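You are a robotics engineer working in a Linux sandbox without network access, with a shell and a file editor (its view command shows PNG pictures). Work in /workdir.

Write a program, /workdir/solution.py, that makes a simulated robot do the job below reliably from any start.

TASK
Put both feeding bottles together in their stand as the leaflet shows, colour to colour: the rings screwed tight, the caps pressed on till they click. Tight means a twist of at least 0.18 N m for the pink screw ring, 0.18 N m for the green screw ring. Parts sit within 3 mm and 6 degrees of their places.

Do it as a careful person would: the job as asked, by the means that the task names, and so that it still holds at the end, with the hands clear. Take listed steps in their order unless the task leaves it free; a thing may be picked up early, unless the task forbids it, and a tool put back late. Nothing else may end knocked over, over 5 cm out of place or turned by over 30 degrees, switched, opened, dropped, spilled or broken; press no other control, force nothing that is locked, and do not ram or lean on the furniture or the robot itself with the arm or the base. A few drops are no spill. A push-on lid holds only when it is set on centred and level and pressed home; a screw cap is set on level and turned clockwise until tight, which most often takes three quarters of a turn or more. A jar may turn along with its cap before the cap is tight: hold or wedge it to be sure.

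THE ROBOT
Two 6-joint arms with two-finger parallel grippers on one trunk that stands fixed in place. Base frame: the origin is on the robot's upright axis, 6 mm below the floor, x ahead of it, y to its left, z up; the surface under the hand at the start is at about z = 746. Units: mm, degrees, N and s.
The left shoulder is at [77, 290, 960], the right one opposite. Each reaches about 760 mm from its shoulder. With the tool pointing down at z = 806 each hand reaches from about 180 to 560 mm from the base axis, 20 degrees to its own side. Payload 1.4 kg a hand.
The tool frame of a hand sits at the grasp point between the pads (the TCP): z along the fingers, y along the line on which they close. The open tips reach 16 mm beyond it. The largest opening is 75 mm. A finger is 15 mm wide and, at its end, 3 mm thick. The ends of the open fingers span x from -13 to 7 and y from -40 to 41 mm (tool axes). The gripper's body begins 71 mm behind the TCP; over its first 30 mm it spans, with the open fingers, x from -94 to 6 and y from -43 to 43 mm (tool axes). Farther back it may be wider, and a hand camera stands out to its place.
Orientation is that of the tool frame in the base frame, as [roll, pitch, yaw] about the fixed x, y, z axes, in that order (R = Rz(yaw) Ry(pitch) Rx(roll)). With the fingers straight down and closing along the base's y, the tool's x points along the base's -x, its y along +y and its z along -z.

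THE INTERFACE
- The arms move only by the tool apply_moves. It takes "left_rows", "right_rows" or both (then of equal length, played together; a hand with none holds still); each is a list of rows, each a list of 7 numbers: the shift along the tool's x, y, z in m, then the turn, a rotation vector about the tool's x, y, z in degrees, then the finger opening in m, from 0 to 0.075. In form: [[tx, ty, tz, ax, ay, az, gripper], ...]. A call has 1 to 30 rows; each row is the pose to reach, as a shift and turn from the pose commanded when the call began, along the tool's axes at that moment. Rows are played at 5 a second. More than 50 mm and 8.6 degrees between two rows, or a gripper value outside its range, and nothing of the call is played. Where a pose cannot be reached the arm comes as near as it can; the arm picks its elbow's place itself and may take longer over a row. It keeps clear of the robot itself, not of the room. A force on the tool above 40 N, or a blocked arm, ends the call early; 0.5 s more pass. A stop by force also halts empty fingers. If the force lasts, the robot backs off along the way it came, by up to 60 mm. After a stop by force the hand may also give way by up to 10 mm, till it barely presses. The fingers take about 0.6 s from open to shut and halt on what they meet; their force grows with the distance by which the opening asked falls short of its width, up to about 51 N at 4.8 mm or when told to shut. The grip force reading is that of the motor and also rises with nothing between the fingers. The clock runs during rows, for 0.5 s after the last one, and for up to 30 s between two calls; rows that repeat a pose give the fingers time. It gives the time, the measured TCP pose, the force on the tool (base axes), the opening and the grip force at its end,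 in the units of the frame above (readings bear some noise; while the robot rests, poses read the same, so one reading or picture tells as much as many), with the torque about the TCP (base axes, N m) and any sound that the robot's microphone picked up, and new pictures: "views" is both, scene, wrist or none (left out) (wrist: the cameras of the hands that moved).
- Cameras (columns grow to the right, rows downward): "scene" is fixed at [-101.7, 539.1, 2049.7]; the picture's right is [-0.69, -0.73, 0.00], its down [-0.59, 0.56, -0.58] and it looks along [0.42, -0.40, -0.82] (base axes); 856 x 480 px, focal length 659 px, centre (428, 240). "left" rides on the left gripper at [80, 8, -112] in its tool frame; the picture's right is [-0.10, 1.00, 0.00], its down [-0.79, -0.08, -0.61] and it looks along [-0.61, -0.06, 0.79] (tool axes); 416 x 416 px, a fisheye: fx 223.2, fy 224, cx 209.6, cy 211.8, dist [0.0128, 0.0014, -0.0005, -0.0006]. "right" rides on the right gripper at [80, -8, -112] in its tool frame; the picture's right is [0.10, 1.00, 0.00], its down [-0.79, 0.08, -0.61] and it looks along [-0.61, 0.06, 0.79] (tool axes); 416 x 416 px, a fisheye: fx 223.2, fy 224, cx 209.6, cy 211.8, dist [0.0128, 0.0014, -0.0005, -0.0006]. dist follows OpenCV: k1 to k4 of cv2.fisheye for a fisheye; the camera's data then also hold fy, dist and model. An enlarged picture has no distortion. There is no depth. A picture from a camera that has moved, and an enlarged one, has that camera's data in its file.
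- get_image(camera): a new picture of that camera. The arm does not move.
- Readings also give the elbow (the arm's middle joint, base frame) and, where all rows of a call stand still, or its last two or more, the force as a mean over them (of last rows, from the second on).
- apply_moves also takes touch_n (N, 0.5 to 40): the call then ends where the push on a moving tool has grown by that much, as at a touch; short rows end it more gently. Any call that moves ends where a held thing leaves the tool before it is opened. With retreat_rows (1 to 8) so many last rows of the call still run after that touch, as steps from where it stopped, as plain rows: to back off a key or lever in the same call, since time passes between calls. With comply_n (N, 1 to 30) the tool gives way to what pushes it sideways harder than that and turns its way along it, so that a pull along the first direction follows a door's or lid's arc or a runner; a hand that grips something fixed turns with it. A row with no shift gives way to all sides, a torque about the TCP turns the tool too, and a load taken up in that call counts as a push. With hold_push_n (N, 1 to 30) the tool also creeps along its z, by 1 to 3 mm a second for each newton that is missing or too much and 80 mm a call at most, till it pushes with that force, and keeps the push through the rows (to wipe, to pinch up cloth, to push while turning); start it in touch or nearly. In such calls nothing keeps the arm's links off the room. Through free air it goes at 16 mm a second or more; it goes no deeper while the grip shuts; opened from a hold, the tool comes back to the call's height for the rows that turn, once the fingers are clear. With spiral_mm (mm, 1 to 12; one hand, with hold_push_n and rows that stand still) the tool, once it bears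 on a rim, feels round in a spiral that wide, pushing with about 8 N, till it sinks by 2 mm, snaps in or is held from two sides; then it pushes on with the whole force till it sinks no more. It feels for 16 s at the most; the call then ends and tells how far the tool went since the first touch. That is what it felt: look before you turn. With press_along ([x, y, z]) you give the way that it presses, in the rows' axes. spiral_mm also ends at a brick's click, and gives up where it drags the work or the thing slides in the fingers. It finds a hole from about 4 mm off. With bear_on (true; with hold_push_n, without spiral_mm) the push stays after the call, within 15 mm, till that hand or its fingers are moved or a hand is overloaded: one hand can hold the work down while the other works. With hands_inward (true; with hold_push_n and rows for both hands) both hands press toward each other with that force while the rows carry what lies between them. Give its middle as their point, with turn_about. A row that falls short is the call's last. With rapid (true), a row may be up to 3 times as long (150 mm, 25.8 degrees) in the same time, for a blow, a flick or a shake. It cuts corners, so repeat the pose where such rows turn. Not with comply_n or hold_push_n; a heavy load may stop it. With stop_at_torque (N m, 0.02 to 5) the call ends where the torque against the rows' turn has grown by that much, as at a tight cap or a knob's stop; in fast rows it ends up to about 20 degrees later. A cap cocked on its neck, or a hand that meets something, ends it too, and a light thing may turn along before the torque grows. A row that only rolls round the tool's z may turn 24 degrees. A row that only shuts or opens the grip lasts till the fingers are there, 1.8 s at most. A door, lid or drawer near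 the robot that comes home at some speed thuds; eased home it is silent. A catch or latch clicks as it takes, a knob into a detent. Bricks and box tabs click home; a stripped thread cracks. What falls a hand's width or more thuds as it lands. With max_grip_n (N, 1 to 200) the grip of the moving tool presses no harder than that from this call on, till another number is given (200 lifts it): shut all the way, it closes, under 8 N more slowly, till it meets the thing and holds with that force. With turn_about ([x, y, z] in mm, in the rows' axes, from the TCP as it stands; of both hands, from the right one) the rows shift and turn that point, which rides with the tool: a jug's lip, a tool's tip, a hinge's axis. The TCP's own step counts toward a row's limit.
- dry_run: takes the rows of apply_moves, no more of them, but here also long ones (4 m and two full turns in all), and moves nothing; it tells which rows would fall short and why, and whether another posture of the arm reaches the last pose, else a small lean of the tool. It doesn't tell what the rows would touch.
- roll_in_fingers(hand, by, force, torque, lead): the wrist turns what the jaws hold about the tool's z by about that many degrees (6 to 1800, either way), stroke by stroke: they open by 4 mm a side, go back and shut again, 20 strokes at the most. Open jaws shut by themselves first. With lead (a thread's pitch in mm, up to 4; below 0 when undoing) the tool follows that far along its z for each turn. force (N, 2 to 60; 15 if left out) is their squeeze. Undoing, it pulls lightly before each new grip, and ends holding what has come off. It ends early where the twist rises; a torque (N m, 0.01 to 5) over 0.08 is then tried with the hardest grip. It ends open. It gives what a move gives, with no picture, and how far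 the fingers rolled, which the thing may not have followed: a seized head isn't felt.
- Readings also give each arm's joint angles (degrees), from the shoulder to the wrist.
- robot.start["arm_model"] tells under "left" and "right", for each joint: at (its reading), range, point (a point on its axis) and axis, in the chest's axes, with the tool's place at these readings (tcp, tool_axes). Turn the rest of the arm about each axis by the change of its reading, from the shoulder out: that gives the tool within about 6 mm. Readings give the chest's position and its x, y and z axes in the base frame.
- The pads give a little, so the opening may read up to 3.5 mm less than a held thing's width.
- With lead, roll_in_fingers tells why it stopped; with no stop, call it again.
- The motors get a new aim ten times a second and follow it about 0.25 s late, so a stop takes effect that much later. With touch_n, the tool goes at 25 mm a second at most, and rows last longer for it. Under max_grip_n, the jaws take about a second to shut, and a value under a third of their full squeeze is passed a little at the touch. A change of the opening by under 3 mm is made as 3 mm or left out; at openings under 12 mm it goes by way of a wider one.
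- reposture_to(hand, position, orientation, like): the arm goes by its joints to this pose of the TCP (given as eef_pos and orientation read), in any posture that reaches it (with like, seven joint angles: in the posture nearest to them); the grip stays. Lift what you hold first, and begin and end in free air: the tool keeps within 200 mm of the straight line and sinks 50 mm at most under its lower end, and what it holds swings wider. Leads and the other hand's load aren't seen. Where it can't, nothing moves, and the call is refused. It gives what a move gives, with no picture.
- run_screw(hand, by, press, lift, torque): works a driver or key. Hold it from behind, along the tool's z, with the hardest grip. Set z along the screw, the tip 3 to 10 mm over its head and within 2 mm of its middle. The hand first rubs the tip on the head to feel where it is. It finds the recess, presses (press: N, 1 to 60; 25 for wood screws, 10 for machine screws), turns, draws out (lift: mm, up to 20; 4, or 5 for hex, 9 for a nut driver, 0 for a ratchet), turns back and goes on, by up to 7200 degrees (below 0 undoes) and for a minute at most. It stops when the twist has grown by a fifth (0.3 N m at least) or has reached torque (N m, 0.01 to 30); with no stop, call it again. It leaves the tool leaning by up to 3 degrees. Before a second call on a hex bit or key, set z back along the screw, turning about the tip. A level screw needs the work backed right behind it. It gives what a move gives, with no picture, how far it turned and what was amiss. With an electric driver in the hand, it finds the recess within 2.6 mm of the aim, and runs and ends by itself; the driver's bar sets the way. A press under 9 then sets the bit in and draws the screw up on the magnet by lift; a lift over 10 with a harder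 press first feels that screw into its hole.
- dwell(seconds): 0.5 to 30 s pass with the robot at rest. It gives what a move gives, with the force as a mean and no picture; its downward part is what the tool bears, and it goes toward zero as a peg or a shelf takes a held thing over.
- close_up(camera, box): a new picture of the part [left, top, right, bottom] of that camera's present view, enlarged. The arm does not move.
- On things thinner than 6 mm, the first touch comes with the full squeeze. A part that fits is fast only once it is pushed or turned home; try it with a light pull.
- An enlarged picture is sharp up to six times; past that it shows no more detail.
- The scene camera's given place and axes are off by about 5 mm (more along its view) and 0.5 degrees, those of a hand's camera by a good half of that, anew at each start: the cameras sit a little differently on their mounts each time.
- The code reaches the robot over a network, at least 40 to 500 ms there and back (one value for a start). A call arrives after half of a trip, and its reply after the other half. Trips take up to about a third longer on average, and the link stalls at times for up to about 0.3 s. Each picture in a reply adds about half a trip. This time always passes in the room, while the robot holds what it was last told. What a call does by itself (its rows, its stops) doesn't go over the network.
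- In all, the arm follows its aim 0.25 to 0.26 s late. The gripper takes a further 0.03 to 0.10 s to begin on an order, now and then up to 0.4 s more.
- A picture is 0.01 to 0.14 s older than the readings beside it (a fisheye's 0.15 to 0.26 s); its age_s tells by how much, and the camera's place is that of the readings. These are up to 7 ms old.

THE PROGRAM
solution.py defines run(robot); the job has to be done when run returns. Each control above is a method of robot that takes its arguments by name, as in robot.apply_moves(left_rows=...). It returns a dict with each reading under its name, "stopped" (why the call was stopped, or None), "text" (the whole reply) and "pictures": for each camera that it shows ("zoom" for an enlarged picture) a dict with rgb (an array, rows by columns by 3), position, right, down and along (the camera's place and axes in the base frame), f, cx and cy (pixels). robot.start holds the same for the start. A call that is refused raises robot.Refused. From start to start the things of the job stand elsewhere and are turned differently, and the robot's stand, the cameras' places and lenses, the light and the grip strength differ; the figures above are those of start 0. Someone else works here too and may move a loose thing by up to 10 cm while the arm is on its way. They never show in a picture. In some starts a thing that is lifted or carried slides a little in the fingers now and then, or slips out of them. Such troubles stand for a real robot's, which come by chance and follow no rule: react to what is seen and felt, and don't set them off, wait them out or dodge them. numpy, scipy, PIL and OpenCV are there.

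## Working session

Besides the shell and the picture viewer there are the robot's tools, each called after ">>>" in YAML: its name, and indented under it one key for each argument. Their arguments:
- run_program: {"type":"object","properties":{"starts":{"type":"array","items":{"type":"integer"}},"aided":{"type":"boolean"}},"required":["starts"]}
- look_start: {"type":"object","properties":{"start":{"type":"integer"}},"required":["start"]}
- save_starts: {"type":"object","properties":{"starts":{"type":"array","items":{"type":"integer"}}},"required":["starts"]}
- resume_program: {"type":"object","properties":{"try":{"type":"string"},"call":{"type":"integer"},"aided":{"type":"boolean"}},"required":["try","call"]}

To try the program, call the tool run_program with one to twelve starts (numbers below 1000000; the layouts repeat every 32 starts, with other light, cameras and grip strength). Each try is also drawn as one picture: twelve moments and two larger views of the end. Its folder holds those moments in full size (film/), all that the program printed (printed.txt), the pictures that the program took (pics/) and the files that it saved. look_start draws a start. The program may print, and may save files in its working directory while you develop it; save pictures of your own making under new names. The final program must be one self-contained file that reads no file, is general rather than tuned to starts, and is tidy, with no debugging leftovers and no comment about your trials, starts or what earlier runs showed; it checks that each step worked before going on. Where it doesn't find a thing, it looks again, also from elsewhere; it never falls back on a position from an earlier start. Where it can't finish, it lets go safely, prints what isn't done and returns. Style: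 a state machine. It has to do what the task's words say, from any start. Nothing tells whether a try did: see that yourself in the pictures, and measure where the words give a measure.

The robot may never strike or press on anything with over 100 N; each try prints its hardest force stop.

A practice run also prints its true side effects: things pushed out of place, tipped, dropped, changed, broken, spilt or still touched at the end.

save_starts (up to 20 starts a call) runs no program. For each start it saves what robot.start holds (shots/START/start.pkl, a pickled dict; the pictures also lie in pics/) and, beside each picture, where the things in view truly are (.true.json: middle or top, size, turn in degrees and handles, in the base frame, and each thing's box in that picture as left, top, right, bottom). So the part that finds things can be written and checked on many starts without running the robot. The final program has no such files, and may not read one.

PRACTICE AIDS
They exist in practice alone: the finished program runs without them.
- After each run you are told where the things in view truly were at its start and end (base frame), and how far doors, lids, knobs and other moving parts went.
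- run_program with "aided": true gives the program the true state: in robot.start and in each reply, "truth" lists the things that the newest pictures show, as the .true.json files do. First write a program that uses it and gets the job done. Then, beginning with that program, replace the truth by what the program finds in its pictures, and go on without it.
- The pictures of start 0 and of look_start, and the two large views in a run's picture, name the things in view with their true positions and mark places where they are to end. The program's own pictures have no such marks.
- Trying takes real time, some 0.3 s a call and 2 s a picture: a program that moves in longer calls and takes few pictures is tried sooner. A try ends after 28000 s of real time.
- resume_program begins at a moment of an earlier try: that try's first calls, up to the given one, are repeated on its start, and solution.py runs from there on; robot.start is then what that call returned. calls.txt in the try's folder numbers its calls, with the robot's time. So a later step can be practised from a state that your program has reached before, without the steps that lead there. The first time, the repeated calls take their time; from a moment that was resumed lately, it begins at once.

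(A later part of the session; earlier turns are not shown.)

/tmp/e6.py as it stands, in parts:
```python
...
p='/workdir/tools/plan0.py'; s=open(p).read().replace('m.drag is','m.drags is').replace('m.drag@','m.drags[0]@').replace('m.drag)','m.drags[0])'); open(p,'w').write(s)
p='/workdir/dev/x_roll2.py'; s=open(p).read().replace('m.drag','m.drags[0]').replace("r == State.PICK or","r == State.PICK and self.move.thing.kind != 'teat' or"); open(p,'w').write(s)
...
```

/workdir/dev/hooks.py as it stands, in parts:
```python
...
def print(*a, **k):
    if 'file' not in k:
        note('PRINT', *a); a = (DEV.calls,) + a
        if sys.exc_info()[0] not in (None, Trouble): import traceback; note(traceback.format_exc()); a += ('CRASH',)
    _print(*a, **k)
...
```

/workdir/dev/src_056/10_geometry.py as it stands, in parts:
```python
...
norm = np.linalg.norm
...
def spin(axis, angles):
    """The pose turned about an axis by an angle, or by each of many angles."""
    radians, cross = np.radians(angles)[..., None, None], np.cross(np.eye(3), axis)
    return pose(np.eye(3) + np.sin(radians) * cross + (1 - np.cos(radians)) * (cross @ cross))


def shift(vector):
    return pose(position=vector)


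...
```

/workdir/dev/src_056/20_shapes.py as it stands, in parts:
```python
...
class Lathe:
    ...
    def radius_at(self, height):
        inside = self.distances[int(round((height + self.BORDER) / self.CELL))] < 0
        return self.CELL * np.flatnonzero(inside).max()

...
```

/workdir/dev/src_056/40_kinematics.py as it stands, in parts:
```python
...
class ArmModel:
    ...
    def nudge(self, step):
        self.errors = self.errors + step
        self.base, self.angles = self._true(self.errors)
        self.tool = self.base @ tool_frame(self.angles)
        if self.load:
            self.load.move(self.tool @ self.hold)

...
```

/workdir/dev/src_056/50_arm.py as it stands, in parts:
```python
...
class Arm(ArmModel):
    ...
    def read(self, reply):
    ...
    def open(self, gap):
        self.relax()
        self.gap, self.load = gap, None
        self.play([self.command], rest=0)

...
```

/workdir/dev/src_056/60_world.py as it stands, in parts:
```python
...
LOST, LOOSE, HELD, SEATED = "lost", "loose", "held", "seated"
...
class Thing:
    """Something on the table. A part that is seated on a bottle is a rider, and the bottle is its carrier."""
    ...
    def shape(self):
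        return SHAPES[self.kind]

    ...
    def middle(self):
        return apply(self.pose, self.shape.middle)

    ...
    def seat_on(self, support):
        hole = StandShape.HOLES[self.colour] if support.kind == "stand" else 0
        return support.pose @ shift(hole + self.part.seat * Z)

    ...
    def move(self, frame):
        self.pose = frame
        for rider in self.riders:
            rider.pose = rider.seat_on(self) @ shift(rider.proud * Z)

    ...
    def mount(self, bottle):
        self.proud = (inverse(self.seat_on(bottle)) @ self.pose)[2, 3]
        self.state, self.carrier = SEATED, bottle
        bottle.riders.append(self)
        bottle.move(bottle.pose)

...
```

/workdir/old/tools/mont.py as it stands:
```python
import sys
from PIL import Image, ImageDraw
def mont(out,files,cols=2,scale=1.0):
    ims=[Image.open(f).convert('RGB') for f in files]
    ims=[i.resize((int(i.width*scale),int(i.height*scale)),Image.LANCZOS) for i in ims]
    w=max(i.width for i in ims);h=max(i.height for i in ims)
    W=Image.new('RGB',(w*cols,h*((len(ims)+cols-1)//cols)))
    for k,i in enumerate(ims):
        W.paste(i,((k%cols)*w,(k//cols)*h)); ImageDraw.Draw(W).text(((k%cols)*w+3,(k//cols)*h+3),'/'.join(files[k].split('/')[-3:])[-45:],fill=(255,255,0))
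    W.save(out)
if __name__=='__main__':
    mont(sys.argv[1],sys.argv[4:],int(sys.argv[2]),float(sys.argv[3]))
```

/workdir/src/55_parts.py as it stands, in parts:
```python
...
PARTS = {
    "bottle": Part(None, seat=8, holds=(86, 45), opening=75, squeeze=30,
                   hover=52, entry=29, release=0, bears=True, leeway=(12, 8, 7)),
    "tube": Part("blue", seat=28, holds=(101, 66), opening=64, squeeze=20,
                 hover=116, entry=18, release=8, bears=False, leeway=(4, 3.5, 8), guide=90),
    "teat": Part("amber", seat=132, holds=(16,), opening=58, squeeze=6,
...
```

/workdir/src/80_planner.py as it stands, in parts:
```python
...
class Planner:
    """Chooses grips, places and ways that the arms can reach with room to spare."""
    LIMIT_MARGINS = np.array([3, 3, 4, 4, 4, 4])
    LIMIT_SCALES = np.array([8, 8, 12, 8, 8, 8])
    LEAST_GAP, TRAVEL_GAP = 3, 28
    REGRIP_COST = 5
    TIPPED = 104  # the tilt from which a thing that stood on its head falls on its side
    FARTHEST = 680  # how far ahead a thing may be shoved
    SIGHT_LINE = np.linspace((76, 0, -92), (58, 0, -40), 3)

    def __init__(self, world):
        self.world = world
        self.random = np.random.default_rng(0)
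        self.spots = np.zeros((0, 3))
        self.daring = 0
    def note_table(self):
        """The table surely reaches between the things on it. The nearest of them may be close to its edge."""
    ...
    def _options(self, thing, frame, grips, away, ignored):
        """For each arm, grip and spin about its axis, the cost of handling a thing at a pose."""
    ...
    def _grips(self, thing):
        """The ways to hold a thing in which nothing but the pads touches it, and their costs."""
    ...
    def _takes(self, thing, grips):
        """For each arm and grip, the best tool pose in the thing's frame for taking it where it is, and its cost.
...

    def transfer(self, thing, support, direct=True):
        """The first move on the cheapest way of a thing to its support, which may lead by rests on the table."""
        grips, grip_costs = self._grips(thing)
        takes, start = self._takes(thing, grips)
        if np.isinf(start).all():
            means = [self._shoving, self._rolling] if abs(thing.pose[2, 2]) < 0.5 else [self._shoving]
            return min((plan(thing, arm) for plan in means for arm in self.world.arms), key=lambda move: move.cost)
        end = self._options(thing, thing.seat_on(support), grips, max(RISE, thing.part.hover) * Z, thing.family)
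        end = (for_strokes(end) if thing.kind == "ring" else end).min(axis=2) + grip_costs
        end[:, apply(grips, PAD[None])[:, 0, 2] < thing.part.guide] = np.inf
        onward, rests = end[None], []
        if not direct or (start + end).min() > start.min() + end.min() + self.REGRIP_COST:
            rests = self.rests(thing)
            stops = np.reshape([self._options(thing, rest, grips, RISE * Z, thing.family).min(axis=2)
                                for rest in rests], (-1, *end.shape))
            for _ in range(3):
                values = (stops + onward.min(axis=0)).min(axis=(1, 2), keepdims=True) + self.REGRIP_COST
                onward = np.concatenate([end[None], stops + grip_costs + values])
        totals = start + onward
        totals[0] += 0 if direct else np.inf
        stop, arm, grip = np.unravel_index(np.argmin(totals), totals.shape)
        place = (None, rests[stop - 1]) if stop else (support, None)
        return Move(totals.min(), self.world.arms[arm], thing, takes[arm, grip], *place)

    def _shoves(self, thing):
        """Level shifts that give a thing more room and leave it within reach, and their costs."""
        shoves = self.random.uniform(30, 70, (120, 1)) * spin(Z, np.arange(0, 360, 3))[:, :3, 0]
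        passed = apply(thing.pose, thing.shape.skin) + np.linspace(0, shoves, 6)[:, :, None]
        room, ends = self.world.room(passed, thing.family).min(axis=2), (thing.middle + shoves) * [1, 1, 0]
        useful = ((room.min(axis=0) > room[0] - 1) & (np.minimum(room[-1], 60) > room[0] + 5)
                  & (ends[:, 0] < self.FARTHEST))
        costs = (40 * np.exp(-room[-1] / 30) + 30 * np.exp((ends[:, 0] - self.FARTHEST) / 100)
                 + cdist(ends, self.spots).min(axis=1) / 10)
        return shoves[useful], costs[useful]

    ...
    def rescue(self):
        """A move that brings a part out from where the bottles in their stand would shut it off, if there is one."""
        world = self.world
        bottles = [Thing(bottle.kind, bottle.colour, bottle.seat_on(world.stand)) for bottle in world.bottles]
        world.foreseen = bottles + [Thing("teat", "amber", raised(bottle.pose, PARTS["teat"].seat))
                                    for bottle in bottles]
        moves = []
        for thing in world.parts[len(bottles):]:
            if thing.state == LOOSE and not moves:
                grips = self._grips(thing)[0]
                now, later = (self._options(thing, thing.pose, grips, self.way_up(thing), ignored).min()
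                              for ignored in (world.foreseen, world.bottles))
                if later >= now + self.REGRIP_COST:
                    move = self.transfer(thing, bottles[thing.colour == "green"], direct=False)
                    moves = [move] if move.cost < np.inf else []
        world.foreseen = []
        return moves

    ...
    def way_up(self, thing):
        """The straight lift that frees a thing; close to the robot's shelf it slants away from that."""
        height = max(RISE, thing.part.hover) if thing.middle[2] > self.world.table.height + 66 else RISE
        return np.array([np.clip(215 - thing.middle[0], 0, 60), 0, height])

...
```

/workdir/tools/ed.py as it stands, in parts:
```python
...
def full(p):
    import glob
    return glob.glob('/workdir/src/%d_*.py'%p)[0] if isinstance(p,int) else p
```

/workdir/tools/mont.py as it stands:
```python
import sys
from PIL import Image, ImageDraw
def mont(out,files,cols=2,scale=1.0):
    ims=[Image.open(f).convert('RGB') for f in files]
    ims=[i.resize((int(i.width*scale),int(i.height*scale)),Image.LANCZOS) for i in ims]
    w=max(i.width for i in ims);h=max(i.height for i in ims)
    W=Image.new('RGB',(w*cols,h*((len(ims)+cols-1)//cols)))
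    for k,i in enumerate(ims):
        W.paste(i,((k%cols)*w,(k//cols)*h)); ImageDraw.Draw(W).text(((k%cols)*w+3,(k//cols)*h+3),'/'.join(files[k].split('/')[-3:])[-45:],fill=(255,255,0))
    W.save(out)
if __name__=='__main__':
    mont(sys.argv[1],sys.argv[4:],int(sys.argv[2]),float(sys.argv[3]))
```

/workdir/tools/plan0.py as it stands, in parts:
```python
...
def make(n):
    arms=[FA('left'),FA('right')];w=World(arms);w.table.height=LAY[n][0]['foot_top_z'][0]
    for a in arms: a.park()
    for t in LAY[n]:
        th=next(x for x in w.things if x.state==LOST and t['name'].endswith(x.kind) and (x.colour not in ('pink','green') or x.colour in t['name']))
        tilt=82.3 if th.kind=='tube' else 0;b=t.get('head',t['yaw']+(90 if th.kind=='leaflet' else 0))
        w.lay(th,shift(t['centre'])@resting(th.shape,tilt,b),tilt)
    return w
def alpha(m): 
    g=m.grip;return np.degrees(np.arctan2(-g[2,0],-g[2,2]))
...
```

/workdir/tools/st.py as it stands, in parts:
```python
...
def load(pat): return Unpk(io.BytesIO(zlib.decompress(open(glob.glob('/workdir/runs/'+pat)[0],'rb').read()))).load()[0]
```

```bash
cd /workdir && cat tools/calls.py tools/pics.py tools/lib.py tools/plan0.py tools/planall.sh; ls runs/061_start1077 runs/061_start1077/pics | grep -v json | tr '\n' ' '; cat src/60_world.py
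```

```text
import sys,glob,json
d=glob.glob(f'runs/{sys.argv[1]}*')[0]; a,b=int(sys.argv[2]),int(sys.argv[3])
pics=[f for f in sorted(glob.glob(d+'/pics/*.png')) if not f.split('/')[-1].startswith('000')]
it=iter(pics); t0=0; n=0; out=[]
for l in open(d+'/calls.txt'):
    k,t,_,c=l.split()[:4]; t=float(t)
    if c in('get_image','close_up'):
        f=next(it); n=int(f.split('/')[-1][:3]); s=f"\n[{k}] pic {n} {json.load(open(f[:-3]+'json'))['position']}"
    else: s=f'{t-t0:.1f}'
    t0=t
    if a<=n<=b: out.append(s)
print(' '.join(out))
import sys, glob, cv2, numpy as np
d=glob.glob(f'runs/{sys.argv[1]}*')[0]; a,b=int(sys.argv[2]),int(sys.argv[3]); sz=int(sys.argv[4]) if len(sys.argv)>4 else 260
fs=[f for f in sorted(glob.glob(d+'/pics/*.png')) if a<=int(f.split('/')[-1].split('_')[0])<=b]
T=[]
for f in fs:
    t=cv2.resize(cv2.imread(f),(sz,sz),interpolation=cv2.INTER_AREA); cv2.putText(t,f.split('/')[-1][:-4],(4,16),0,.5,(0,255,255),1); T.append(t)
n=1900//sz
while len(T)%n: T.append(0*T[0])
cv2.imwrite('view/a.png',np.vstack([np.hstack(T[i:i+n]) for i in range(0,len(T),n)]))
import glob,os
_here=os.path.dirname(os.path.abspath(__file__))
def load(upto='99'):
    import types,sys
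    m=types.ModuleType('sol');sys.modules['sol']=m
    for f in sorted(glob.glob(_here+'/../src/[0-9]*.py')):
        if os.path.basename(f)[:2]<=upto: exec(compile(open(f).read(),f,'exec'),m.__dict__)
    return m
import sys,pickle,time;sys.path.insert(0,'/workdir/tools');import lib;S=lib.load();from sol import *
np.set_printoptions(suppress=True,precision=0,linewidth=200)
LAY=pickle.load(open('/workdir/shots/layouts.pkl','rb'))
class FA(ArmModel):
    SWEEP=Arm.SWEEP;gap=75;take=Arm.take
    def goto(s,q): s.readings=s.readings_for(q);s.torques=weight_torques(s.readings);s.nudge(0)
    def park(s): s.goto(joint_angles(spin(Z,45*s.side)@shift((270,0,50))@spin(Y,170)))
def make(n):
    arms=[FA('left'),FA('right')];w=World(arms);w.table.height=LAY[n][0]['foot_top_z'][0]
    for a in arms: a.park()
    for t in LAY[n]:
        th=next(x for x in w.things if x.state==LOST and t['name'].endswith(x.kind) and (x.colour not in ('pink','green') or x.colour in t['name']))
        tilt=82.3 if th.kind=='tube' else 0;b=t.get('head',t['yaw']+(90 if th.kind=='leaflet' else 0))
        w.lay(th,shift(t['centre'])@resting(th.shape,tilt,b),tilt)
    return w
def alpha(m): 
    g=m.grip;return np.degrees(np.arctan2(-g[2,0],-g[2,2]))
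def rolled(m):
    t=m.thing;P=t.pose;apex=apply(P,-30*Z);L=m.drags[0]@np.cross(Z,P[:3,2])/2;t.move(shift((m.drags[0]@P[:3,2])*P[:3,2]*[1,1,0]*.5)@about(apex,np.degrees(L/130)*.75*Z)@P)
    return f'ROLL{norm(m.drags[0]):.0f}:{m.cost:.0f}>{heading(t.pose[:3,2]):.0f}'
def main(n):
    w=make(n);p=Planner(w);p.note_table();t0=time.time();out=[]
    for _ in range(15):
        ms=p.rescue()
        if not ms: break
        m=ms[0]
        if m.drags is not None: out.append('R'+rolled(m));continue
        out.append(f'RESCUE {m.thing.kind} {alpha(m):.0f}:{m.cost:.0f}');m.thing.move(m.rest)
    for kind in PARTS:
        todo=[t for t in w.parts if t.kind==kind];free=list(w.parts[:2])
        for _ in range(18):
            if not todo: break
            ms=[p.transfer(t,s) for t in todo for s in ([w.stand] if kind=='bottle' else [b for b in free if t.part.colour or b.colour==t.colour])]
            m=min(ms,key=lambda m:m.cost)
            if m.cost==np.inf:
                t=todo.pop(0);out.append(f'**{kind} FAIL {t.middle}**');s=w.stand if kind=='bottle' else [b for b in free if t.part.colour or b.colour==t.colour][0]
            elif m.drags is not None: out.append(rolled(m));continue
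            else:
                t,s=m.thing,m.support;out.append(f'{kind[:2]}{m.arm.name[0].upper()}{alpha(m):.0f}{"" if s else ">"}:{m.cost:.0f}')
                if not s: t.move(m.rest);continue
                todo.remove(t)
            t.move(t.seat_on(s))
            if kind!='bottle': t.mount(s);free.remove(s)
            if kind=='ring':
                m=p.regrip(t,True);a=m.arm;a.goto(a.angles_for(t.pose@m.grip));a.opening=48;a.take(t);k=len(p.stroke(a,t.pose,1));a.load=None;t.mount(s)
                a.park();m=p.regrip(t,False);a=m.arm;a.goto(a.angles_for(t.pose@m.grip));P=s.pose;a.take(s);t1=time.time()
                a.goto(a.angles_for(raised(a.tool,60)))
                try:
                    fr,g=p.meeting(a);r1=p.route(a,a.angles_for(fr@inverse(a.hold)));a.goto(r1[-1]);o=w.other(a);r2=p.route(o,o.angles_for(fr@g@shift(-60*Z)))
                    out.append(f'[{k} {alpha(m):.0f} {fr[:3,3]} t{angle_between(fr[:3,2],Z):.0f} {len(p.stroke(a,fr,1))} {len(r1)}{len(r2)} {time.time()-t1:.0f}s]')
                except Trouble as e: out.append('**'+str(e))
                a.load=None;s.become(LOOSE);s.move(P);a.park();a.opening=75
    print(n,' '.join(out),'%.0fs'%(time.time()-t0),flush=True)
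if __name__=='__main__':
    for n in map(int,sys.argv[1:]): main(n)
export OMP_NUM_THREADS=1 OPENBLAS_NUM_THREADS=1; cd /workdir; echo "$@" | xargs -n 1 -P 2 python3 tools/plan0.py 2>&1 | sort -n | sed -E 's/ (bo|te|ca|tu|ri)[LR]-?[0-9]+:[1-9]\b//g; s/ \[[0-9]+ -?[0-9]+ \[[^]]*\][^]]*\]//g'
runs/061_start1077: calls.txt film film.png pics printed.txt solution.py  runs/061_start1077/pics: 000_left.png 000_right.png 000_scene.png 005_left.png 006_zoom.png 008_zoom.png 009_zoom.png 010_zoom.png 011_zoom.png 014_left.png 015_zoom.png 016_zoom.png 017_zoom.png 020_left.png 023_left.png 024_zoom.png 025_zoom.png 026_zoom.png 030_right.png 033_right.png 034_zoom.png 037_right.png 038_zoom.png 039_zoom.png 042_right.png 047_left.png 049_zoom.png 052_zoom.png 064_left.png 065_zoom.png 067_zoom.png 077_zoom.png 082_right.png 084_zoom.png 086_zoom.png 095_right.png 096_zoom.png 098_zoom.png 109_zoom.png 113_left.png 114_zoom.png 116_zoom.png 121_left.png 122_zoom.png 123_zoom.png 126_zoom.png 136_zoom.png 140_left.png 141_zoom.png 143_zoom.png 150_left.png 151_zoom.png 162_left.png 163_zoom.png 165_left.png 166_zoom.png 169_zoom.png 178_left.png 179_zoom.png 184_left.png 185_zoom.png 190_right.png 191_zoom.png 193_zoom.png 202_right.png 203_zoom.png 205_right.png 206_zoom.png 208_zoom.png 217_right.png 218_zoom.png 221_zoom.png 228_zoom.png 232_left.png 233_zoom.png 235_zoom.png 242_left.png 243_zoom.png 245_zoom.png 254_zoom.png 261_zoom.png 264_zoom.png 266_left.png 267_zoom.png 270_left.png 272_left.png 273_zoom.png 274_zoom.png 276_left.png 277_zoom.png 280_left.png 281_zoom.png 282_zoom.png 284_left.png 285_zoom.png 286_zoom.png 290_left.png 293_left.png 295_left.png 296_zoom.png 300_left.png 301_zoom.png 302_zoom.png 304_left.png 305_zoom.png 308_left.png 310_left.png 311_zoom.png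 312_zoom.png 314_left.png 316_left.png 317_zoom.png 318_zoom.png 322_left.png 325_left.png 327_left.png 328_zoom.png 330_left.png 331_zoom.png # ---------------------------------------------------------------- what is known of the table

LOST, LOOSE, HELD, SEATED = "lost", "loose", "held", "seated"


@dataclass(eq=False)
class Thing:
    """Something on the table. A part that is seated on a bottle is a rider, and the bottle is its carrier."""
    kind: str
    colour: str
    pose: np.ndarray = None
    state: str = LOST
    carrier: "Thing" = None
    riders: list = field(default_factory=list)
    proud: float = 0.0    # how far it stands over its seat
    turned: float = 0.0   # how far it has been screwed
    fast: bool = False    # screwed tight or clicked on

    def __str__(self):
        return f"{self.colour} {self.kind}"

    @property
    def shape(self):
        return SHAPES[self.kind]

    @property
    def part(self):
        return PARTS[self.kind]

    @property
    def middle(self):
        return apply(self.pose, self.shape.middle)

    @property
    def family(self):
        return [self, *self.riders]

    @property
    def slopes(self):
        """How it moves with the errors that the belief keeps."""
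        owner = self.carrier or self
        return {owner: lever(self.pose[:3, 3] - owner.pose[:3, 3])}

    def comes_next_on(self, bottle):
        return list(PARTS)[len(bottle.family):][:1] == [self.kind] and self.colour in (bottle.colour, self.part.colour)

    def seat_on(self, support):
        hole = StandShape.HOLES[self.colour] if support.kind == "stand" else 0
        return support.pose @ shift(hole + self.part.seat * Z)

    def sits_on(self, support):
        off = inverse(self.seat_on(support)) @ self.pose
        aside, above, tilt = self.part.leeway
        return (norm(apply(off, self.part.holds[0] * Z)[:2]) < aside and -5 < off[2, 3] < above
                and angle_between(off[:3, 2], Z) < tilt)

    def move(self, frame):
        self.pose = frame
        for rider in self.riders:
            rider.pose = rider.seat_on(self) @ shift(rider.proud * Z)

    def nudge(self, step):
        if self.state == LOOSE:
            self.move(nudged(self.pose, step))

    def mount(self, bottle):
        self.proud = (inverse(self.seat_on(bottle)) @ self.pose)[2, 3]
        self.state, self.carrier = SEATED, bottle
        bottle.riders.append(self)
        bottle.move(bottle.pose)

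    def become(self, state):
        if self.carrier:
            self.carrier.riders.remove(self)
        self.state, self.carrier = state, None


@dataclass(eq=False)
class Table:
    height: float = 742.0

    def nudge(self, step):
        self.height += step[0]


class Belief:
    """A Kalman filter over the errors of members that can be nudged: arms, table and things."""

    def __init__(self, doubts):
        ends = np.cumsum([len(doubt) for doubt in doubts.values()])
        self.slots = {member: slice(end - len(doubt), end) for (member, doubt), end in zip(doubts.items(), ends)}
        self.doubt = np.zeros((ends[-1], ends[-1]))
        for member, doubt in doubts.items():
            self.loosen(member, doubt)

    def _spread_out(self, slopes):
        matrix = np.zeros((6, len(self.doubt)))
        for member, part in slopes.items():
            matrix[:, self.slots[member]] = part
        return matrix

    def doubt_about(self, slopes):
        """The covariance of a step that depends on the members' errors with these slopes."""
        matrix = self._spread_out(slopes)
        return matrix @ self.doubt @ matrix.T

    def loosen(self, member, doubt, kept=1.0):
        """Keeps that share of a member's errors and adds new ones."""
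        slot, kept = self.slots[member], np.broadcast_to(kept, len(doubt))
        self.doubt[slot] *= kept[:, None]
        self.doubt[:, slot] *= kept
        self.doubt[slot, slot] += doubt

    def restart(self, thing, slopes, doubt):
        """From now on a thing's error is that of other members, with some of its own."""
        change = np.eye(len(self.doubt))
        change[self.slots[thing]] = self._spread_out(slopes)
        self.doubt = change @ self.doubt @ change.T
        self.loosen(thing, doubt)

    def correct(self, slopes, miss, weight):
        """Takes in a measured step; one that surprises counts for less."""
        matrix, expected = self._spread_out(slopes), self.doubt_about(slopes)
        weight = weight / max(1, surprise_of(miss, weight, expected) / 10) ** 2
        gain = self.doubt @ matrix.T @ np.linalg.solve(np.eye(6) + weight @ expected, weight)
        self.doubt -= gain @ matrix @ self.doubt
        self.doubt = (self.doubt + self.doubt.T) / 2
        for member, slot in self.slots.items():
            member.nudge(gain[slot] @ miss)


class World:
    """The arms, the table and the things on it."""
    RISE = np.eye(6)[:, 2:3]
    AMPLE = 45.0
    # Fingertips have to go near the table, so their room over it counts so many times.
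    FINGERTIP_LICENCE = 5

    def __init__(self, arms):
        self.arms, self.table = arms, Table()
        self.leaflet, self.stand, self.block = Thing("leaflet", "grey"), Thing("stand", "wood"), Thing("block", "grey")
        self.parts = [Thing(kind, part.colour or colour) for kind, part in PARTS.items() for colour in StandShape.HOLES]
        self.things = [self.leaflet, self.stand, self.block, *self.parts]
        self.bottles, self.foreseen = self.parts[:2], []
        self.belief = Belief({**{arm: arm.first_doubt() for arm in arms}, self.table: doubt_of(9),
                              **{thing: np.eye(6) for thing in self.things}})

    def other(self, arm):
        return next(other for other in self.arms if other is not arm)

    def lost(self):
        """The things of the job whose place is not known."""
        return [thing for thing in [self.stand, *self.parts] if thing.state == LOST]

    def places_for(self, thing):
        """The supports that are ready for a thing."""
        if thing.kind == "bottle":
            return [self.stand] if self.stand.state == LOOSE else []
        return [bottle for bottle in self.bottles if self.stands(bottle) and thing.comes_next_on(bottle)]

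    def stands(self, bottle):
        """Whether a bottle is in its hole."""
        return bottle.state == self.stand.state == LOOSE and bottle.sits_on(self.stand)

    def in_a_bottle(self, point):
        return any(bottle.state != LOST and bottle.shape.distance(apply(inverse(bottle.pose), point)) < 0
                   for bottle in self.bottles)

    def note_seated(self):
        for thing, bottle in itertools.product(self.parts, self.bottles):
            if thing.state == bottle.state == LOOSE and thing.comes_next_on(bottle) and thing.sits_on(bottle):
                thing.mount(bottle)

    def open_steps(self):
        """The kinds of part, with their bottles, that are not done yet, in the order of the leaflet."""
        def done(kind, bottle):
            if kind == "bottle":
                return self.stands(bottle)
            return any(rider.kind == kind and (rider.fast or kind not in ("ring", "cap")) for rider in bottle.riders)

        return [(kind, bottle) for kind in PARTS for bottle in self.bottles if not done(kind, bottle)]

    def floor(self, thing, frame):
        """The height of what a thing at a pose can rest on: the table, or for a bottle the bottom of a hole."""
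        in_stand = (thing.kind == "bottle" and self.stand.pose is not None
                    and self.stand.shape.distance(apply(inverse(self.stand.pose), frame[:3, 3] + 10 * Z)) < 0)
        return self.table.height + in_stand * PARTS["bottle"].seat

    def lay(self, thing, frame, tilt):
        """Notes that a thing rests on its floor at that tilt, about at a pose."""
        spot = np.r_[apply(frame, thing.shape.middle)[:2], self.floor(thing, frame)]
        thing.become(LOOSE)
        thing.move(shift(spot) @ resting(thing.shape, tilt, bearing_of(frame, tilt)))
        thing.turned, thing.fast = 0.0, False
        slack = 0.6 if tilt % 180 or thing is self.leaflet else 0.1
        turning = 20 if tilt % 180 or thing not in self.parts else 0.1
        self.belief.restart(thing, {self.table: self.RISE}, doubt_of(60, 60, 0.2 + slack, slack, slack, turning))

    def put(self, thing, frame):
        """Notes that a thing is about at a pose, whether it rests on its floor or is propped up there."""
        if apply(frame, thing.shape.corners)[:, 2].min() < self.floor(thing, frame) + 5:
            for tilt in thing.shape.rests:
                if abs(angle_between(frame[:3, 2], Z) - tilt) < 4:
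                    return self.lay(thing, frame, tilt)
        thing.become(LOOSE)
        thing.move(frame)
        self.belief.restart(thing, {self.table: self.RISE}, doubt_of(8, 8, 8, 0.5, 0.5, 0.1))

    def stir(self, thing):
        """Notes that a thing may have slid or rolled a little."""
        upright = thing in self.parts and thing.pose[2, 2] > 0.9
        self.belief.loosen(thing, doubt_of(2.5, 2.5, 0, 0, 0, 0 if upright else 2))

    def solids(self, ignored=()):
        """Shapes and poses of all that is in the way; a lost thing counts where it was last seen."""
        return [(SHELF, np.eye(4))] + [(t.shape, t.pose) for t in self.things + self.foreseen
                                       if t.pose is not None and t not in ignored]

    def room(self, points, ignored=()):
        """How far each point is from the nearest solid."""
        return np.min([shape.distance(apply(inverse(frame), points)) for shape, frame in self.solids(ignored)], axis=0)

    def gaps(self, arm, angles, opening, ignored=(), laden=False):
        """The room between an arm and each obstacle (columns), for many sets of joint angles (rows)."""
        centres, radii = arm.balls(angles, opening)
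        heights = (centres[..., 2] - radii - self.table.height) * np.where(radii < 4, self.FINGERTIP_LICENCE, 1)
        gaps = [heights.min(axis=1), arm.own_gap(centres, radii)]
        if laden:
            skin = np.vstack([apply(inverse(arm.tool) @ thing.pose, thing.shape.skin) for thing in arm.load.family])
            skin, ignored = apply(arm.base @ tool_frame(angles), skin), [*ignored, *arm.load.family]
            centres, radii = np.concatenate([centres, skin], axis=1), np.r_[radii, np.ones(skin.shape[1])]
            gaps.append(skin[..., 2].min(axis=1) - self.table.height)

        def gap_to(corners, distance):
            reach = radii[:, None] + self.AMPLE
            rows, columns = np.nonzero(((centres + reach > corners.min(axis=0))
                                        & (centres - reach < corners.max(axis=0))).all(axis=2))
            gap = np.full(len(centres), self.AMPLE)
            if len(rows):
                np.minimum.at(gap, rows, distance(centres[rows, columns]) - radii[columns])
            return gap

        for shape, frame in self.solids(ignored):
            gaps.append(gap_to(apply(frame, shape.corners),
                               lambda points: shape.distance(apply(inverse(frame), points))))
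        other = self.other(arm)
        if other not in ignored:
            others, sizes = other.balls(other.angles, other.opening)
            gaps.append(gap_to(np.vstack([others - 60, others + 60]),
                               lambda points: (cdist(points, others) - sizes).min(axis=1) - 5))
        return np.stack(gaps, axis=1)

    def hidden(self, eye, points, ignored=()):
        """Which points the arms or other things hide from the point eye."""
        ways, lengths = unit(eye - points), norm(eye - points, axis=1)
        hidden = np.zeros(len(points), bool)
        for arm in self.arms:
            centres, radii = arm.balls(arm.angles, arm.opening)
            along = ways @ centres.T - (ways * points).sum(axis=1)[:, None]
            passed = cdist(points, centres, "sqeuclidean") - along ** 2 < (radii + 2) ** 2
            hidden |= (passed & (along > -2) & (along < lengths[:, None] - 25)).any(axis=1)
        steps = np.r_[1.5:40:1.5, 40:700:8]
        for shape, frame in self.solids([*ignored, *(thing for thing in self.things if thing.state == LOST)]):
            near = norm(np.cross(apply(frame, shape.middle) - points, ways), axis=1) < shape.size + 3
            gone = np.minimum(steps, lengths[near, None])
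            gaps = shape.distance(apply(inverse(frame), points[near, None] + gone[..., None] * ways[near, None]))
            hidden[near] |= (gaps < np.minimum(0.12 * gone, 3)).any(axis=1)
        return hidden
```

```bash
cd /workdir && python3 tools/pics.py 061_start1077 184 286 230
```

```text
(no output)
```

View /workdir/view/a.png

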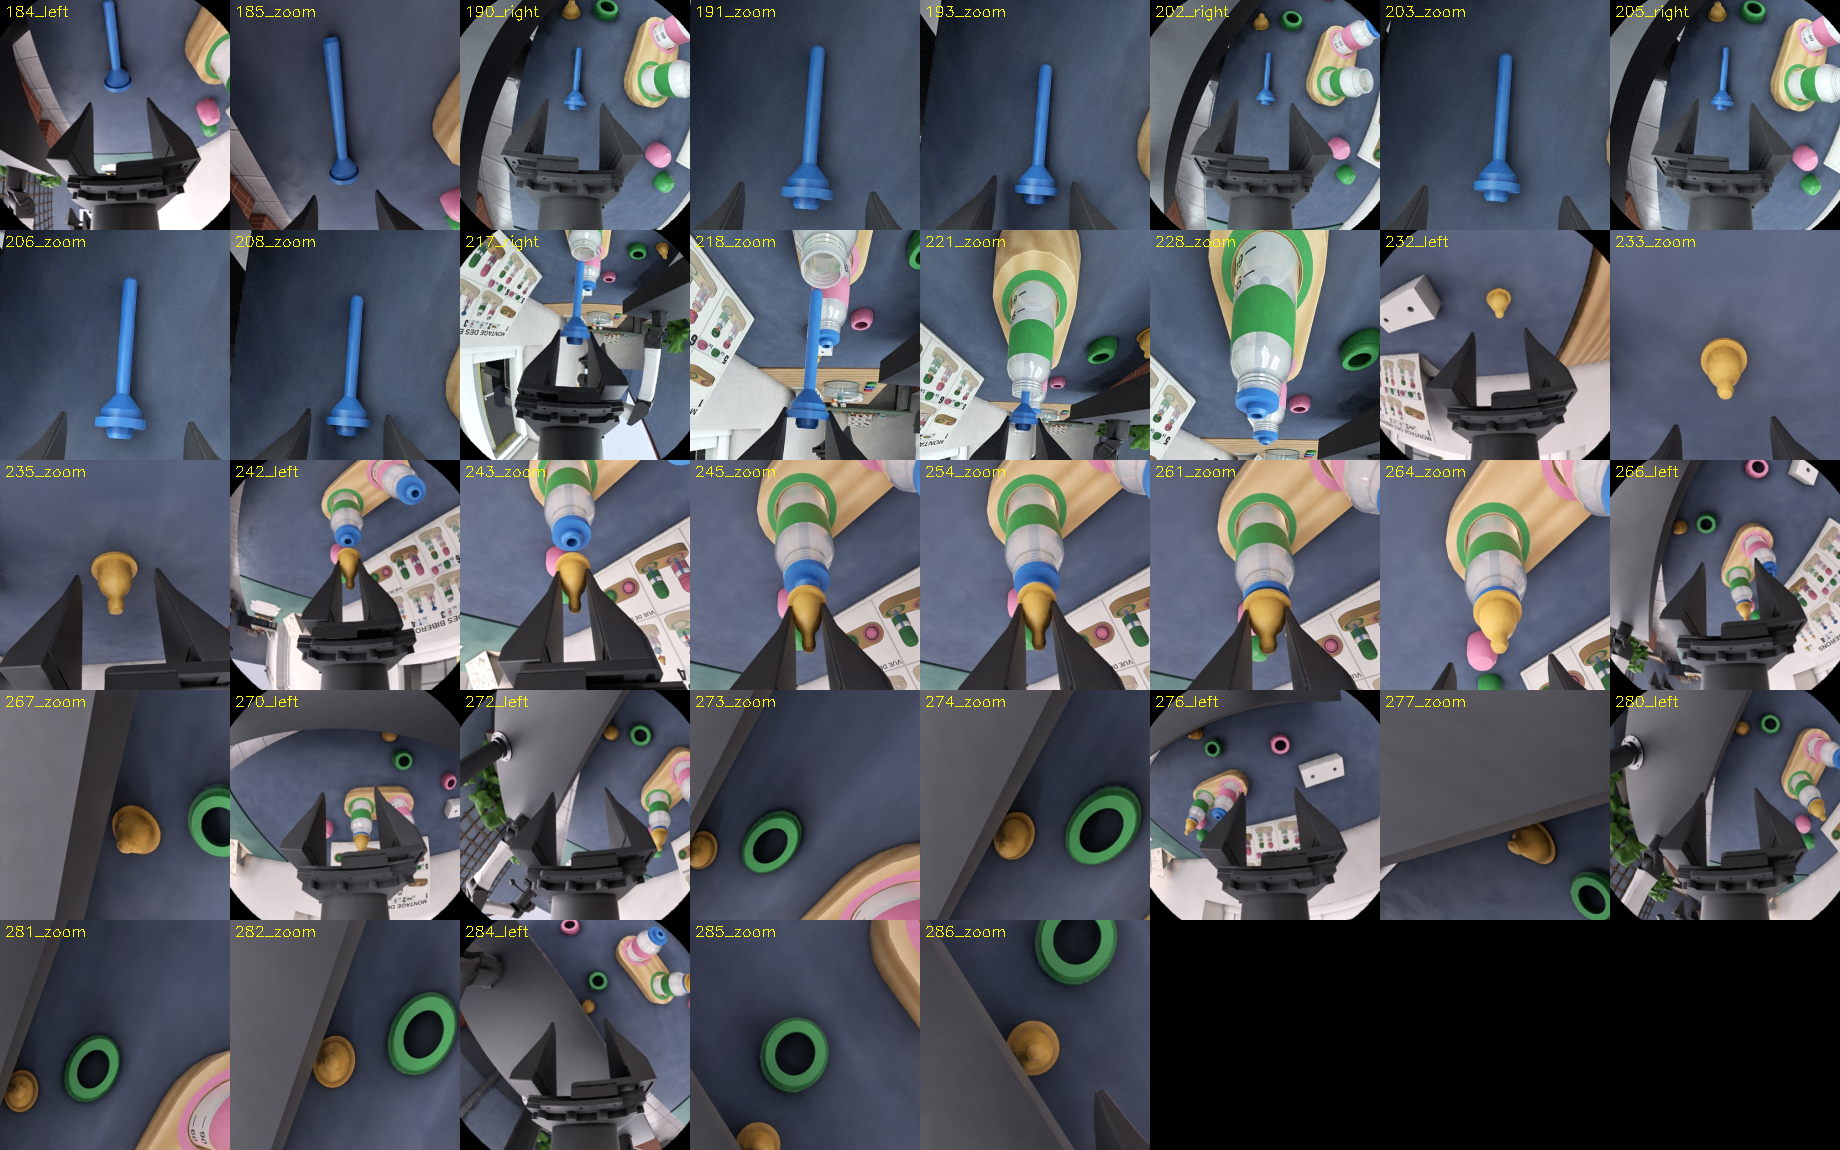

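```bash
cd /workdir && OMP_NUM_THREADS=1 python3 tools/plan0.py 21; python3 - <<'E'
import pickle
L=pickle.load(open('/workdir/shots/layouts.pkl','rb'))
for t in L[21]: print(t['name'],t['centre'])
print([(n,min((round(t['centre'][0]),t['name'].split()[-1]) for t in L[n])) for n in range(32)])
E
for r in 044_start21 047_start21 052_start309 058_start405; do grep -E "PICK.*teat" runs/$r/log.txt | head -3; done
```

```text
21 boL10:1 boR35:2 tuL-65:8 tuL115>:11 tuR55:3 teL20:1 **teat FAIL [172. 118. 752.]** riL25:7 [181 30 [489.  22. 944.] t37 186 21 2s] riL0:21 [176 30 [ 328. -109.  831.] t32 186 23 4s] caL25:2 caR30:2 126s
beech bottle stand [362.0, 121.0, 750.0]
pink feeding bottle [271.0, -34.0, 795.0]
blue vent tube [499.0, 465.0, 745.0]
amber teat [172.0, 118.0, 752.0]
green feeding bottle [489.0, 46.0, 795.0]
blue vent tube [386.0, 328.0, 744.0]
amber teat [343.0, 593.0, 752.0]
pink screw ring [259.0, 330.0, 744.0]
pink teat cap [492.0, -42.0, 757.0]
green screw ring [228.0, 158.0, 744.0]
green teat cap [587.0, -98.0, 757.0]
white draining block [341.0, 436.0, 750.0]
leaflet [654.0, 192.0, 865.0]
[(0, (324, 'ring')), (1, (289, 'tube')), (2, (290, 'bottle')), (3, (339, 'bottle')), (4, (326, 'bottle')), (5, (240, 'tube')), (6, (282, 'tube')), (7, (359, 'tube')), (8, (341, 'bottle')), (9, (433, 'cap')), (10, (340, 'teat')), (11, (351, 'cap')), (12, (283, 'teat')), (13, (268, 'tube')), (14, (279, 'bottle')), (15, (277, 'ring')), (16, (318, 'ring')), (17, (271, 'teat')), (18, (253, 'teat')), (19, (343, 'teat')), (20, (353, 'ring')), (21, (172, 'teat')), (22, (298, 'ring')), (23, (254, 'ring')), (24, (283, 'cap')), (25, (388, 'bottle')), (26, (203, 'teat')), (27, (289, 'stand')), (28, (352, 'tube')), (29, (242, 'ring')), (30, (254, 'tube')), (31, (299, 'tube'))]
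166 PICK left amber teat to [269.8  18.7 749.8] cost 12 alpha 115 h 16 [ 47.  50.  -3. -51.   2.  22.] 
176 PICK left amber teat to [434.1 281.7 749.8] cost 13 alpha 115 h 16 [ 47.  51.  -5. -50.   2.  18.] 
184 PICK left amber teat to [425.8 518.3 749.7] cost 14 alpha 115 h 16 [ 46.  52.  -6. -49.   1.  12.] 
51 PICK left amber teat to [490.  280.  732.1] cost 24 alpha -25 h 16 [-39.  38.  33. -50. -16.  36.] 
334 PICK left amber teat to pink bottle cost 1 alpha 20 h 16 [ 47.  40.  16. -71. -11. -35.] 
338 PICK left amber teat to pink bottle cost 1 alpha 20 h 16 [ -4.  43.  10. -72.   5.  13.] 
52 PICK left amber teat to [450.  340.  737.1] cost 25 alpha -25 h 16 [-38.  37.  33. -50. -16.  37.] 
193 PICK left amber teat to pink bottle cost 1 alpha 20 h 16 [  6.  36.  22. -78.  -2.  -5.] 
221 PICK left amber teat to [477.6 362.9 753.6] cost 13 alpha 115 h 16 [ 47.  50.  -4. -49.   2.  23.] 
145 PICK left amber teat to pink bottle cost 2 alpha 25 h 16 [ 21.  28.  32. -72. -22. -58.] 
169 PICK right amber teat to green bottle cost 6 alpha -10 h 16 [ 51.  37.  19. -46.   3. -10.] 
189 PICK right amber teat to pink bottle cost 3 alpha 45 h 16 [  3.  28.  42. -91.  41.  58.] 
```

```bash
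cd /workdir && cat > tools/t21.py <<'E'
import sys; sys.path.insert(0,'/workdir/tools')
from plan0 import *
np.set_printoptions(precision=1)
w=make(21); p=Planner(w); p.note_table()
t=min((x for x in w.parts if x.kind=='teat'),key=lambda x:x.middle[0]); ring=[x for x in w.parts if x.kind=='ring' and x.colour=='green'][0]
grips=p._grips(t)[0]
print(len(grips),[round(np.degrees(np.arctan2(-g[2,0],-g[2,2]))) for g in grips], t.shape.radius_at(16), t.shape.radius_at(1))
def best(ign,label):
    b=np.full(2,np.inf); al=[0,0]
    for ph in np.arange(0,10,2.):
        c=p._options(t,t.pose,spin(Z,ph)@grips,p.way_up(t),ign)
        for a in (0,1):
            if c[a].min()<b[a]:
                b[a]=c[a].min(); g,s=np.unravel_index(c[a].argmin(),c[a].shape); al[a]=(round(np.degrees(np.arctan2(-grips[g][2,0],-grips[g][2,2]))),int(s*10+ph))
    print(label,b,al)
for seated in (0,1):
    if seated:
        for b in w.bottles: b.move(b.seat_on(w.stand))
        for tu,b in zip(w.parts[2:4],w.bottles): tu.move(tu.seat_on(b)); tu.mount(b)
    for op in (58,50,44):
        PARTS['teat'].opening=op
        best([],f'seated {seated} op {op}')
        best([ring],f'seated {seated} op {op} no ring')
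    best([x for x in w.things if x is not t],'nothing')
E
OMP_NUM_THREADS=1 python3 tools/t21.py; grep -n "SHELF" src/*.py; cat tools/sh.sh | head -5
```

```text
23 [-40, -35, -30, -25, -20, -15, -10, -5, 0, 5, 10, 15, 20, 25, 30, 35, 40, 45, 50, 55, 60, 65, 70] 12.25 18.0
seated 0 op 58 [inf inf] [0, 0]
seated 0 op 58 no ring [ 7.9 11.2] [(-25, 90), (-20, 90)]
seated 0 op 50 [inf inf] [0, 0]
seated 0 op 50 no ring [ 9.  12.1] [(-25, 90), (-20, 90)]
seated 0 op 44 [inf inf] [0, 0]
seated 0 op 44 no ring [10.5 13.5] [(-25, 90), (-20, 90)]
nothing [ 8.5 12.1] [(-30, 90), (-25, 88)]
seated 1 op 58 [inf inf] [0, 0]
seated 1 op 58 no ring [inf inf] [0, 0]
seated 1 op 50 [inf inf] [0, 0]
seated 1 op 50 no ring [inf inf] [0, 0]
seated 1 op 44 [inf inf] [0, 0]
seated 1 op 44 no ring [inf inf] [0, 0]
nothing [ 8.5 12.1] [(-30, 90), (-25, 88)]
src/40_kinematics.py:14:SHELF = box((-90, 170), (-440, 440), (790, 858))
src/60_world.py:216:        return [(SHELF, np.eye(4))] + [(t.shape, t.pose) for t in self.things + self.foreseen
cd /workdir/runs/$1/v; k=$2; shift; shift; f=""; for n in "$@"; do g=$(printf %04d.jpg $n); [ -f $g ] && f="$f $g" || echo "no $n"; done; python3 /workdir/tools/mont.py /workdir/view/a.png ${COLS:-3} $k $f
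```

```bash
cd /workdir && cp -r src dev/src_060 && cat tools/ed.py && python3 - <<'E'
import re
p='/workdir/src/80_planner.py'; s=open(p).read()
def sub(a,b):
    global s
    assert s.count(a)==1,(s.count(a),a); s=s.replace(a,b)
sub('''    REGRIP_COST = 5
''','''    REGRIP_COST, CLEARING_COST = 5, 10
''')
sub('''    def transfer(self, thing, support, direct=True):
        """The first move on the cheapest way of a thing to its support, which may lead by rests on the table."""
        grips, grip_costs = self._grips(thing)
        takes, start = self._takes(thing, grips)
''','''    def transfer(self, thing, support, direct=True, may_clear=True):
        """The first move on the cheapest way of a thing to its support, which may lead by rests on the table."""
        grips, grip_costs = self._grips(thing)
        takes, start = self._takes(thing, grips)
        if may_clear and (clearing := self._clearing(thing, start.min())):
            return clearing
''')
sub('''    def _shoves(self, thing):
''','''    def _take_cost(self, thing, ignored):
        return self._options(thing, thing.pose, self._grips(thing)[0], self.way_up(thing), ignored).min()

    def _bottles_in_place(self):
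        return [Thing(bottle.kind, bottle.colour, bottle.seat_on(self.world.stand)) for bottle in self.world.bottles]

    def _clearing(self, thing, cost):
        """A move that puts aside a loose part that makes a thing so costly to take, or None."""
        world = self.world
        for other in world.parts[len(world.bottles):]:
            near = other is not thing and other.state == LOOSE and norm(other.middle - thing.middle) < 150
            if (near and cost > self.CLEARING_COST
                    and cost > self.CLEARING_COST + self._take_cost(thing, [other, *world.foreseen])
                    and cost > self.REGRIP_COST + self._take_cost(other, world.foreseen)):
                bottle = self._bottles_in_place()[other.colour == "green"]
                move = self.transfer(other, bottle, direct=False, may_clear=False)
                if move.cost < np.inf:
                    return move
        return None

    def _shoves(self, thing):
''')
sub('''        world = self.world
        bottles = [Thing(bottle.kind, bottle.colour, bottle.seat_on(world.stand)) for bottle in world.bottles]
''','''        world, bottles = self.world, self._bottles_in_place()
''')
sub('''                grips = self._grips(thing)[0]
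                now, later = (self._options(thing, thing.pose, grips, self.way_up(thing), ignored).min()
                              for ignored in (world.foreseen, world.bottles))
                if later >= now + self.REGRIP_COST:
''','''                now, later = self._take_cost(thing, world.foreseen), self._take_cost(thing, world.bottles)
                if later >= now + self.REGRIP_COST:
''')
open(p,'w').write(s)
E
cat > tools/t21b.py <<'E'
import sys; sys.path.insert(0,'/workdir/tools')
from plan0 import *
np.set_printoptions(precision=0)
for seed in range(int(sys.argv[1]),int(sys.argv[2])):
    r=np.random.default_rng(seed); w=make(21); dz=r.uniform(-7,13)*(seed>0); w.table.height+=dz
    common=r.normal(0,2,2)*(seed>0)
    for t in w.things: t.move(shift(np.r_[common+r.normal(0,1,2)*(seed>0),dz])@t.pose)
    for a in w.arms: a.nudge(np.r_[r.normal(0,(0.5, 0.6, 0.8, 3.5, 1.8, 2.5)),np.zeros(24)]*(seed>0))
    p=Planner(w); p.note_table(); out=[]; t0=time.time()
    for _ in range(8):
        ms=p.rescue()
        if not ms: break
        m=ms[0]
        if m.drags is not None: out.append(f'DRAG {m.thing}'); m.thing.move(shift(m.drags[0]*.6)@m.thing.pose); continue
        out.append(f'{m.thing} {m.thing.middle[:2]} take {p._take_cost(m.thing,[]):.0f} a{alpha(m):.0f}:{m.cost:.0f} >{m.rest[:2,3]}'); m.thing.move(m.rest)
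    print(seed,round(dz),common,'; '.join(out),f'{time.time()-t0:.0f}s',flush=True)
E
export OMP_NUM_THREADS=1 OPENBLAS_NUM_THREADS=1; python3 tools/t21b.py 0 7 & python3 tools/t21b.py 7 14; wait
```

```text
def sub(path, old, new):
    path=full(path); s=open(path).read(); assert s.count(old)==1, (path, s.count(old), old[:60]); open(path,'w').write(s.replace(old,new))
def between(path, a, b, new):
    path=full(path); s=open(path).read(); i=s.index(a); j=s.index(b,i+1) if b else len(s); open(path,'w').write(s[:i]+new+s[j:])
def full(p):
    import glob
    return glob.glob('/workdir/src/%d_*.py'%p)[0] if isinstance(p,int) else p
7 6 [ 1. -1.] green ring [229. 158.] take 4 a-10:19 >[470. 260.]; amber teat [172. 116.] take 10 a-20:25 >[450. 380.] 37s
0 0 [-0.  0.] green ring [228. 158.] take 7 a-10:20 >[470. 260.]; amber teat [172. 118.] take 8 a-25:24 >[450. 400.] 46s
1 3 [2. 1.] amber teat [173. 118.] take 16 a-15:31 >[470. 260.] 15s
8 0 [-3. -3.] green ring [226. 155.] take 7 a-10:21 >[470. 260.]; amber teat [171. 114.] take 10 a-25:25 >[390. 540.] 45s
2 -2 [-1. -1.] green ring [227. 156.] take 8 a-10:19 >[470. 240.]; amber teat [170. 117.] take 8 a-25:24 >[470. 340.] 47s
9 10 [ 0. -3.] green ring [231. 155.] take 4 a-5:18 >[470. 240.]; amber teat [174. 114.] take 11 a-25:26 >[470. 320.] 35s
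3 -5 [-5.  1.] green ring [222. 159.] take 12 a-10:25 >[470. 260.]; amber teat [167. 120.] take 13 a-30:30 >[410. -60.] 46s
10 12 [-1. -2.] green ring [227. 156.] take 4 a-5:18 >[470. 220.]; amber teat [169. 116.] take 16 a-30:34 >[410. -60.] 36s
11 -4 [3. 2.] amber teat [175. 120.] take 14 a-15:29 >[490. 280.] 15s
12 -2 [2. 1.] amber teat [175. 119.] take 14 a-15:28 >[490. 260.] 15s
4 12 [-0.  3.] green ring [228. 163.] take 4 a-5:18 >[470. 260.]; amber teat [173. 121.] take 12 a-25:28 >[390. 540.] 36s
13 10 [-6.  2.] green ring [223. 160.] take 5 a-5:17 >[470. 260.] 36s
5 9 [-3. -0.] green ring [225. 158.] take 5 a-5:18 >[470. 260.] 38s
6 4 [ 4. -5.]  2s
```

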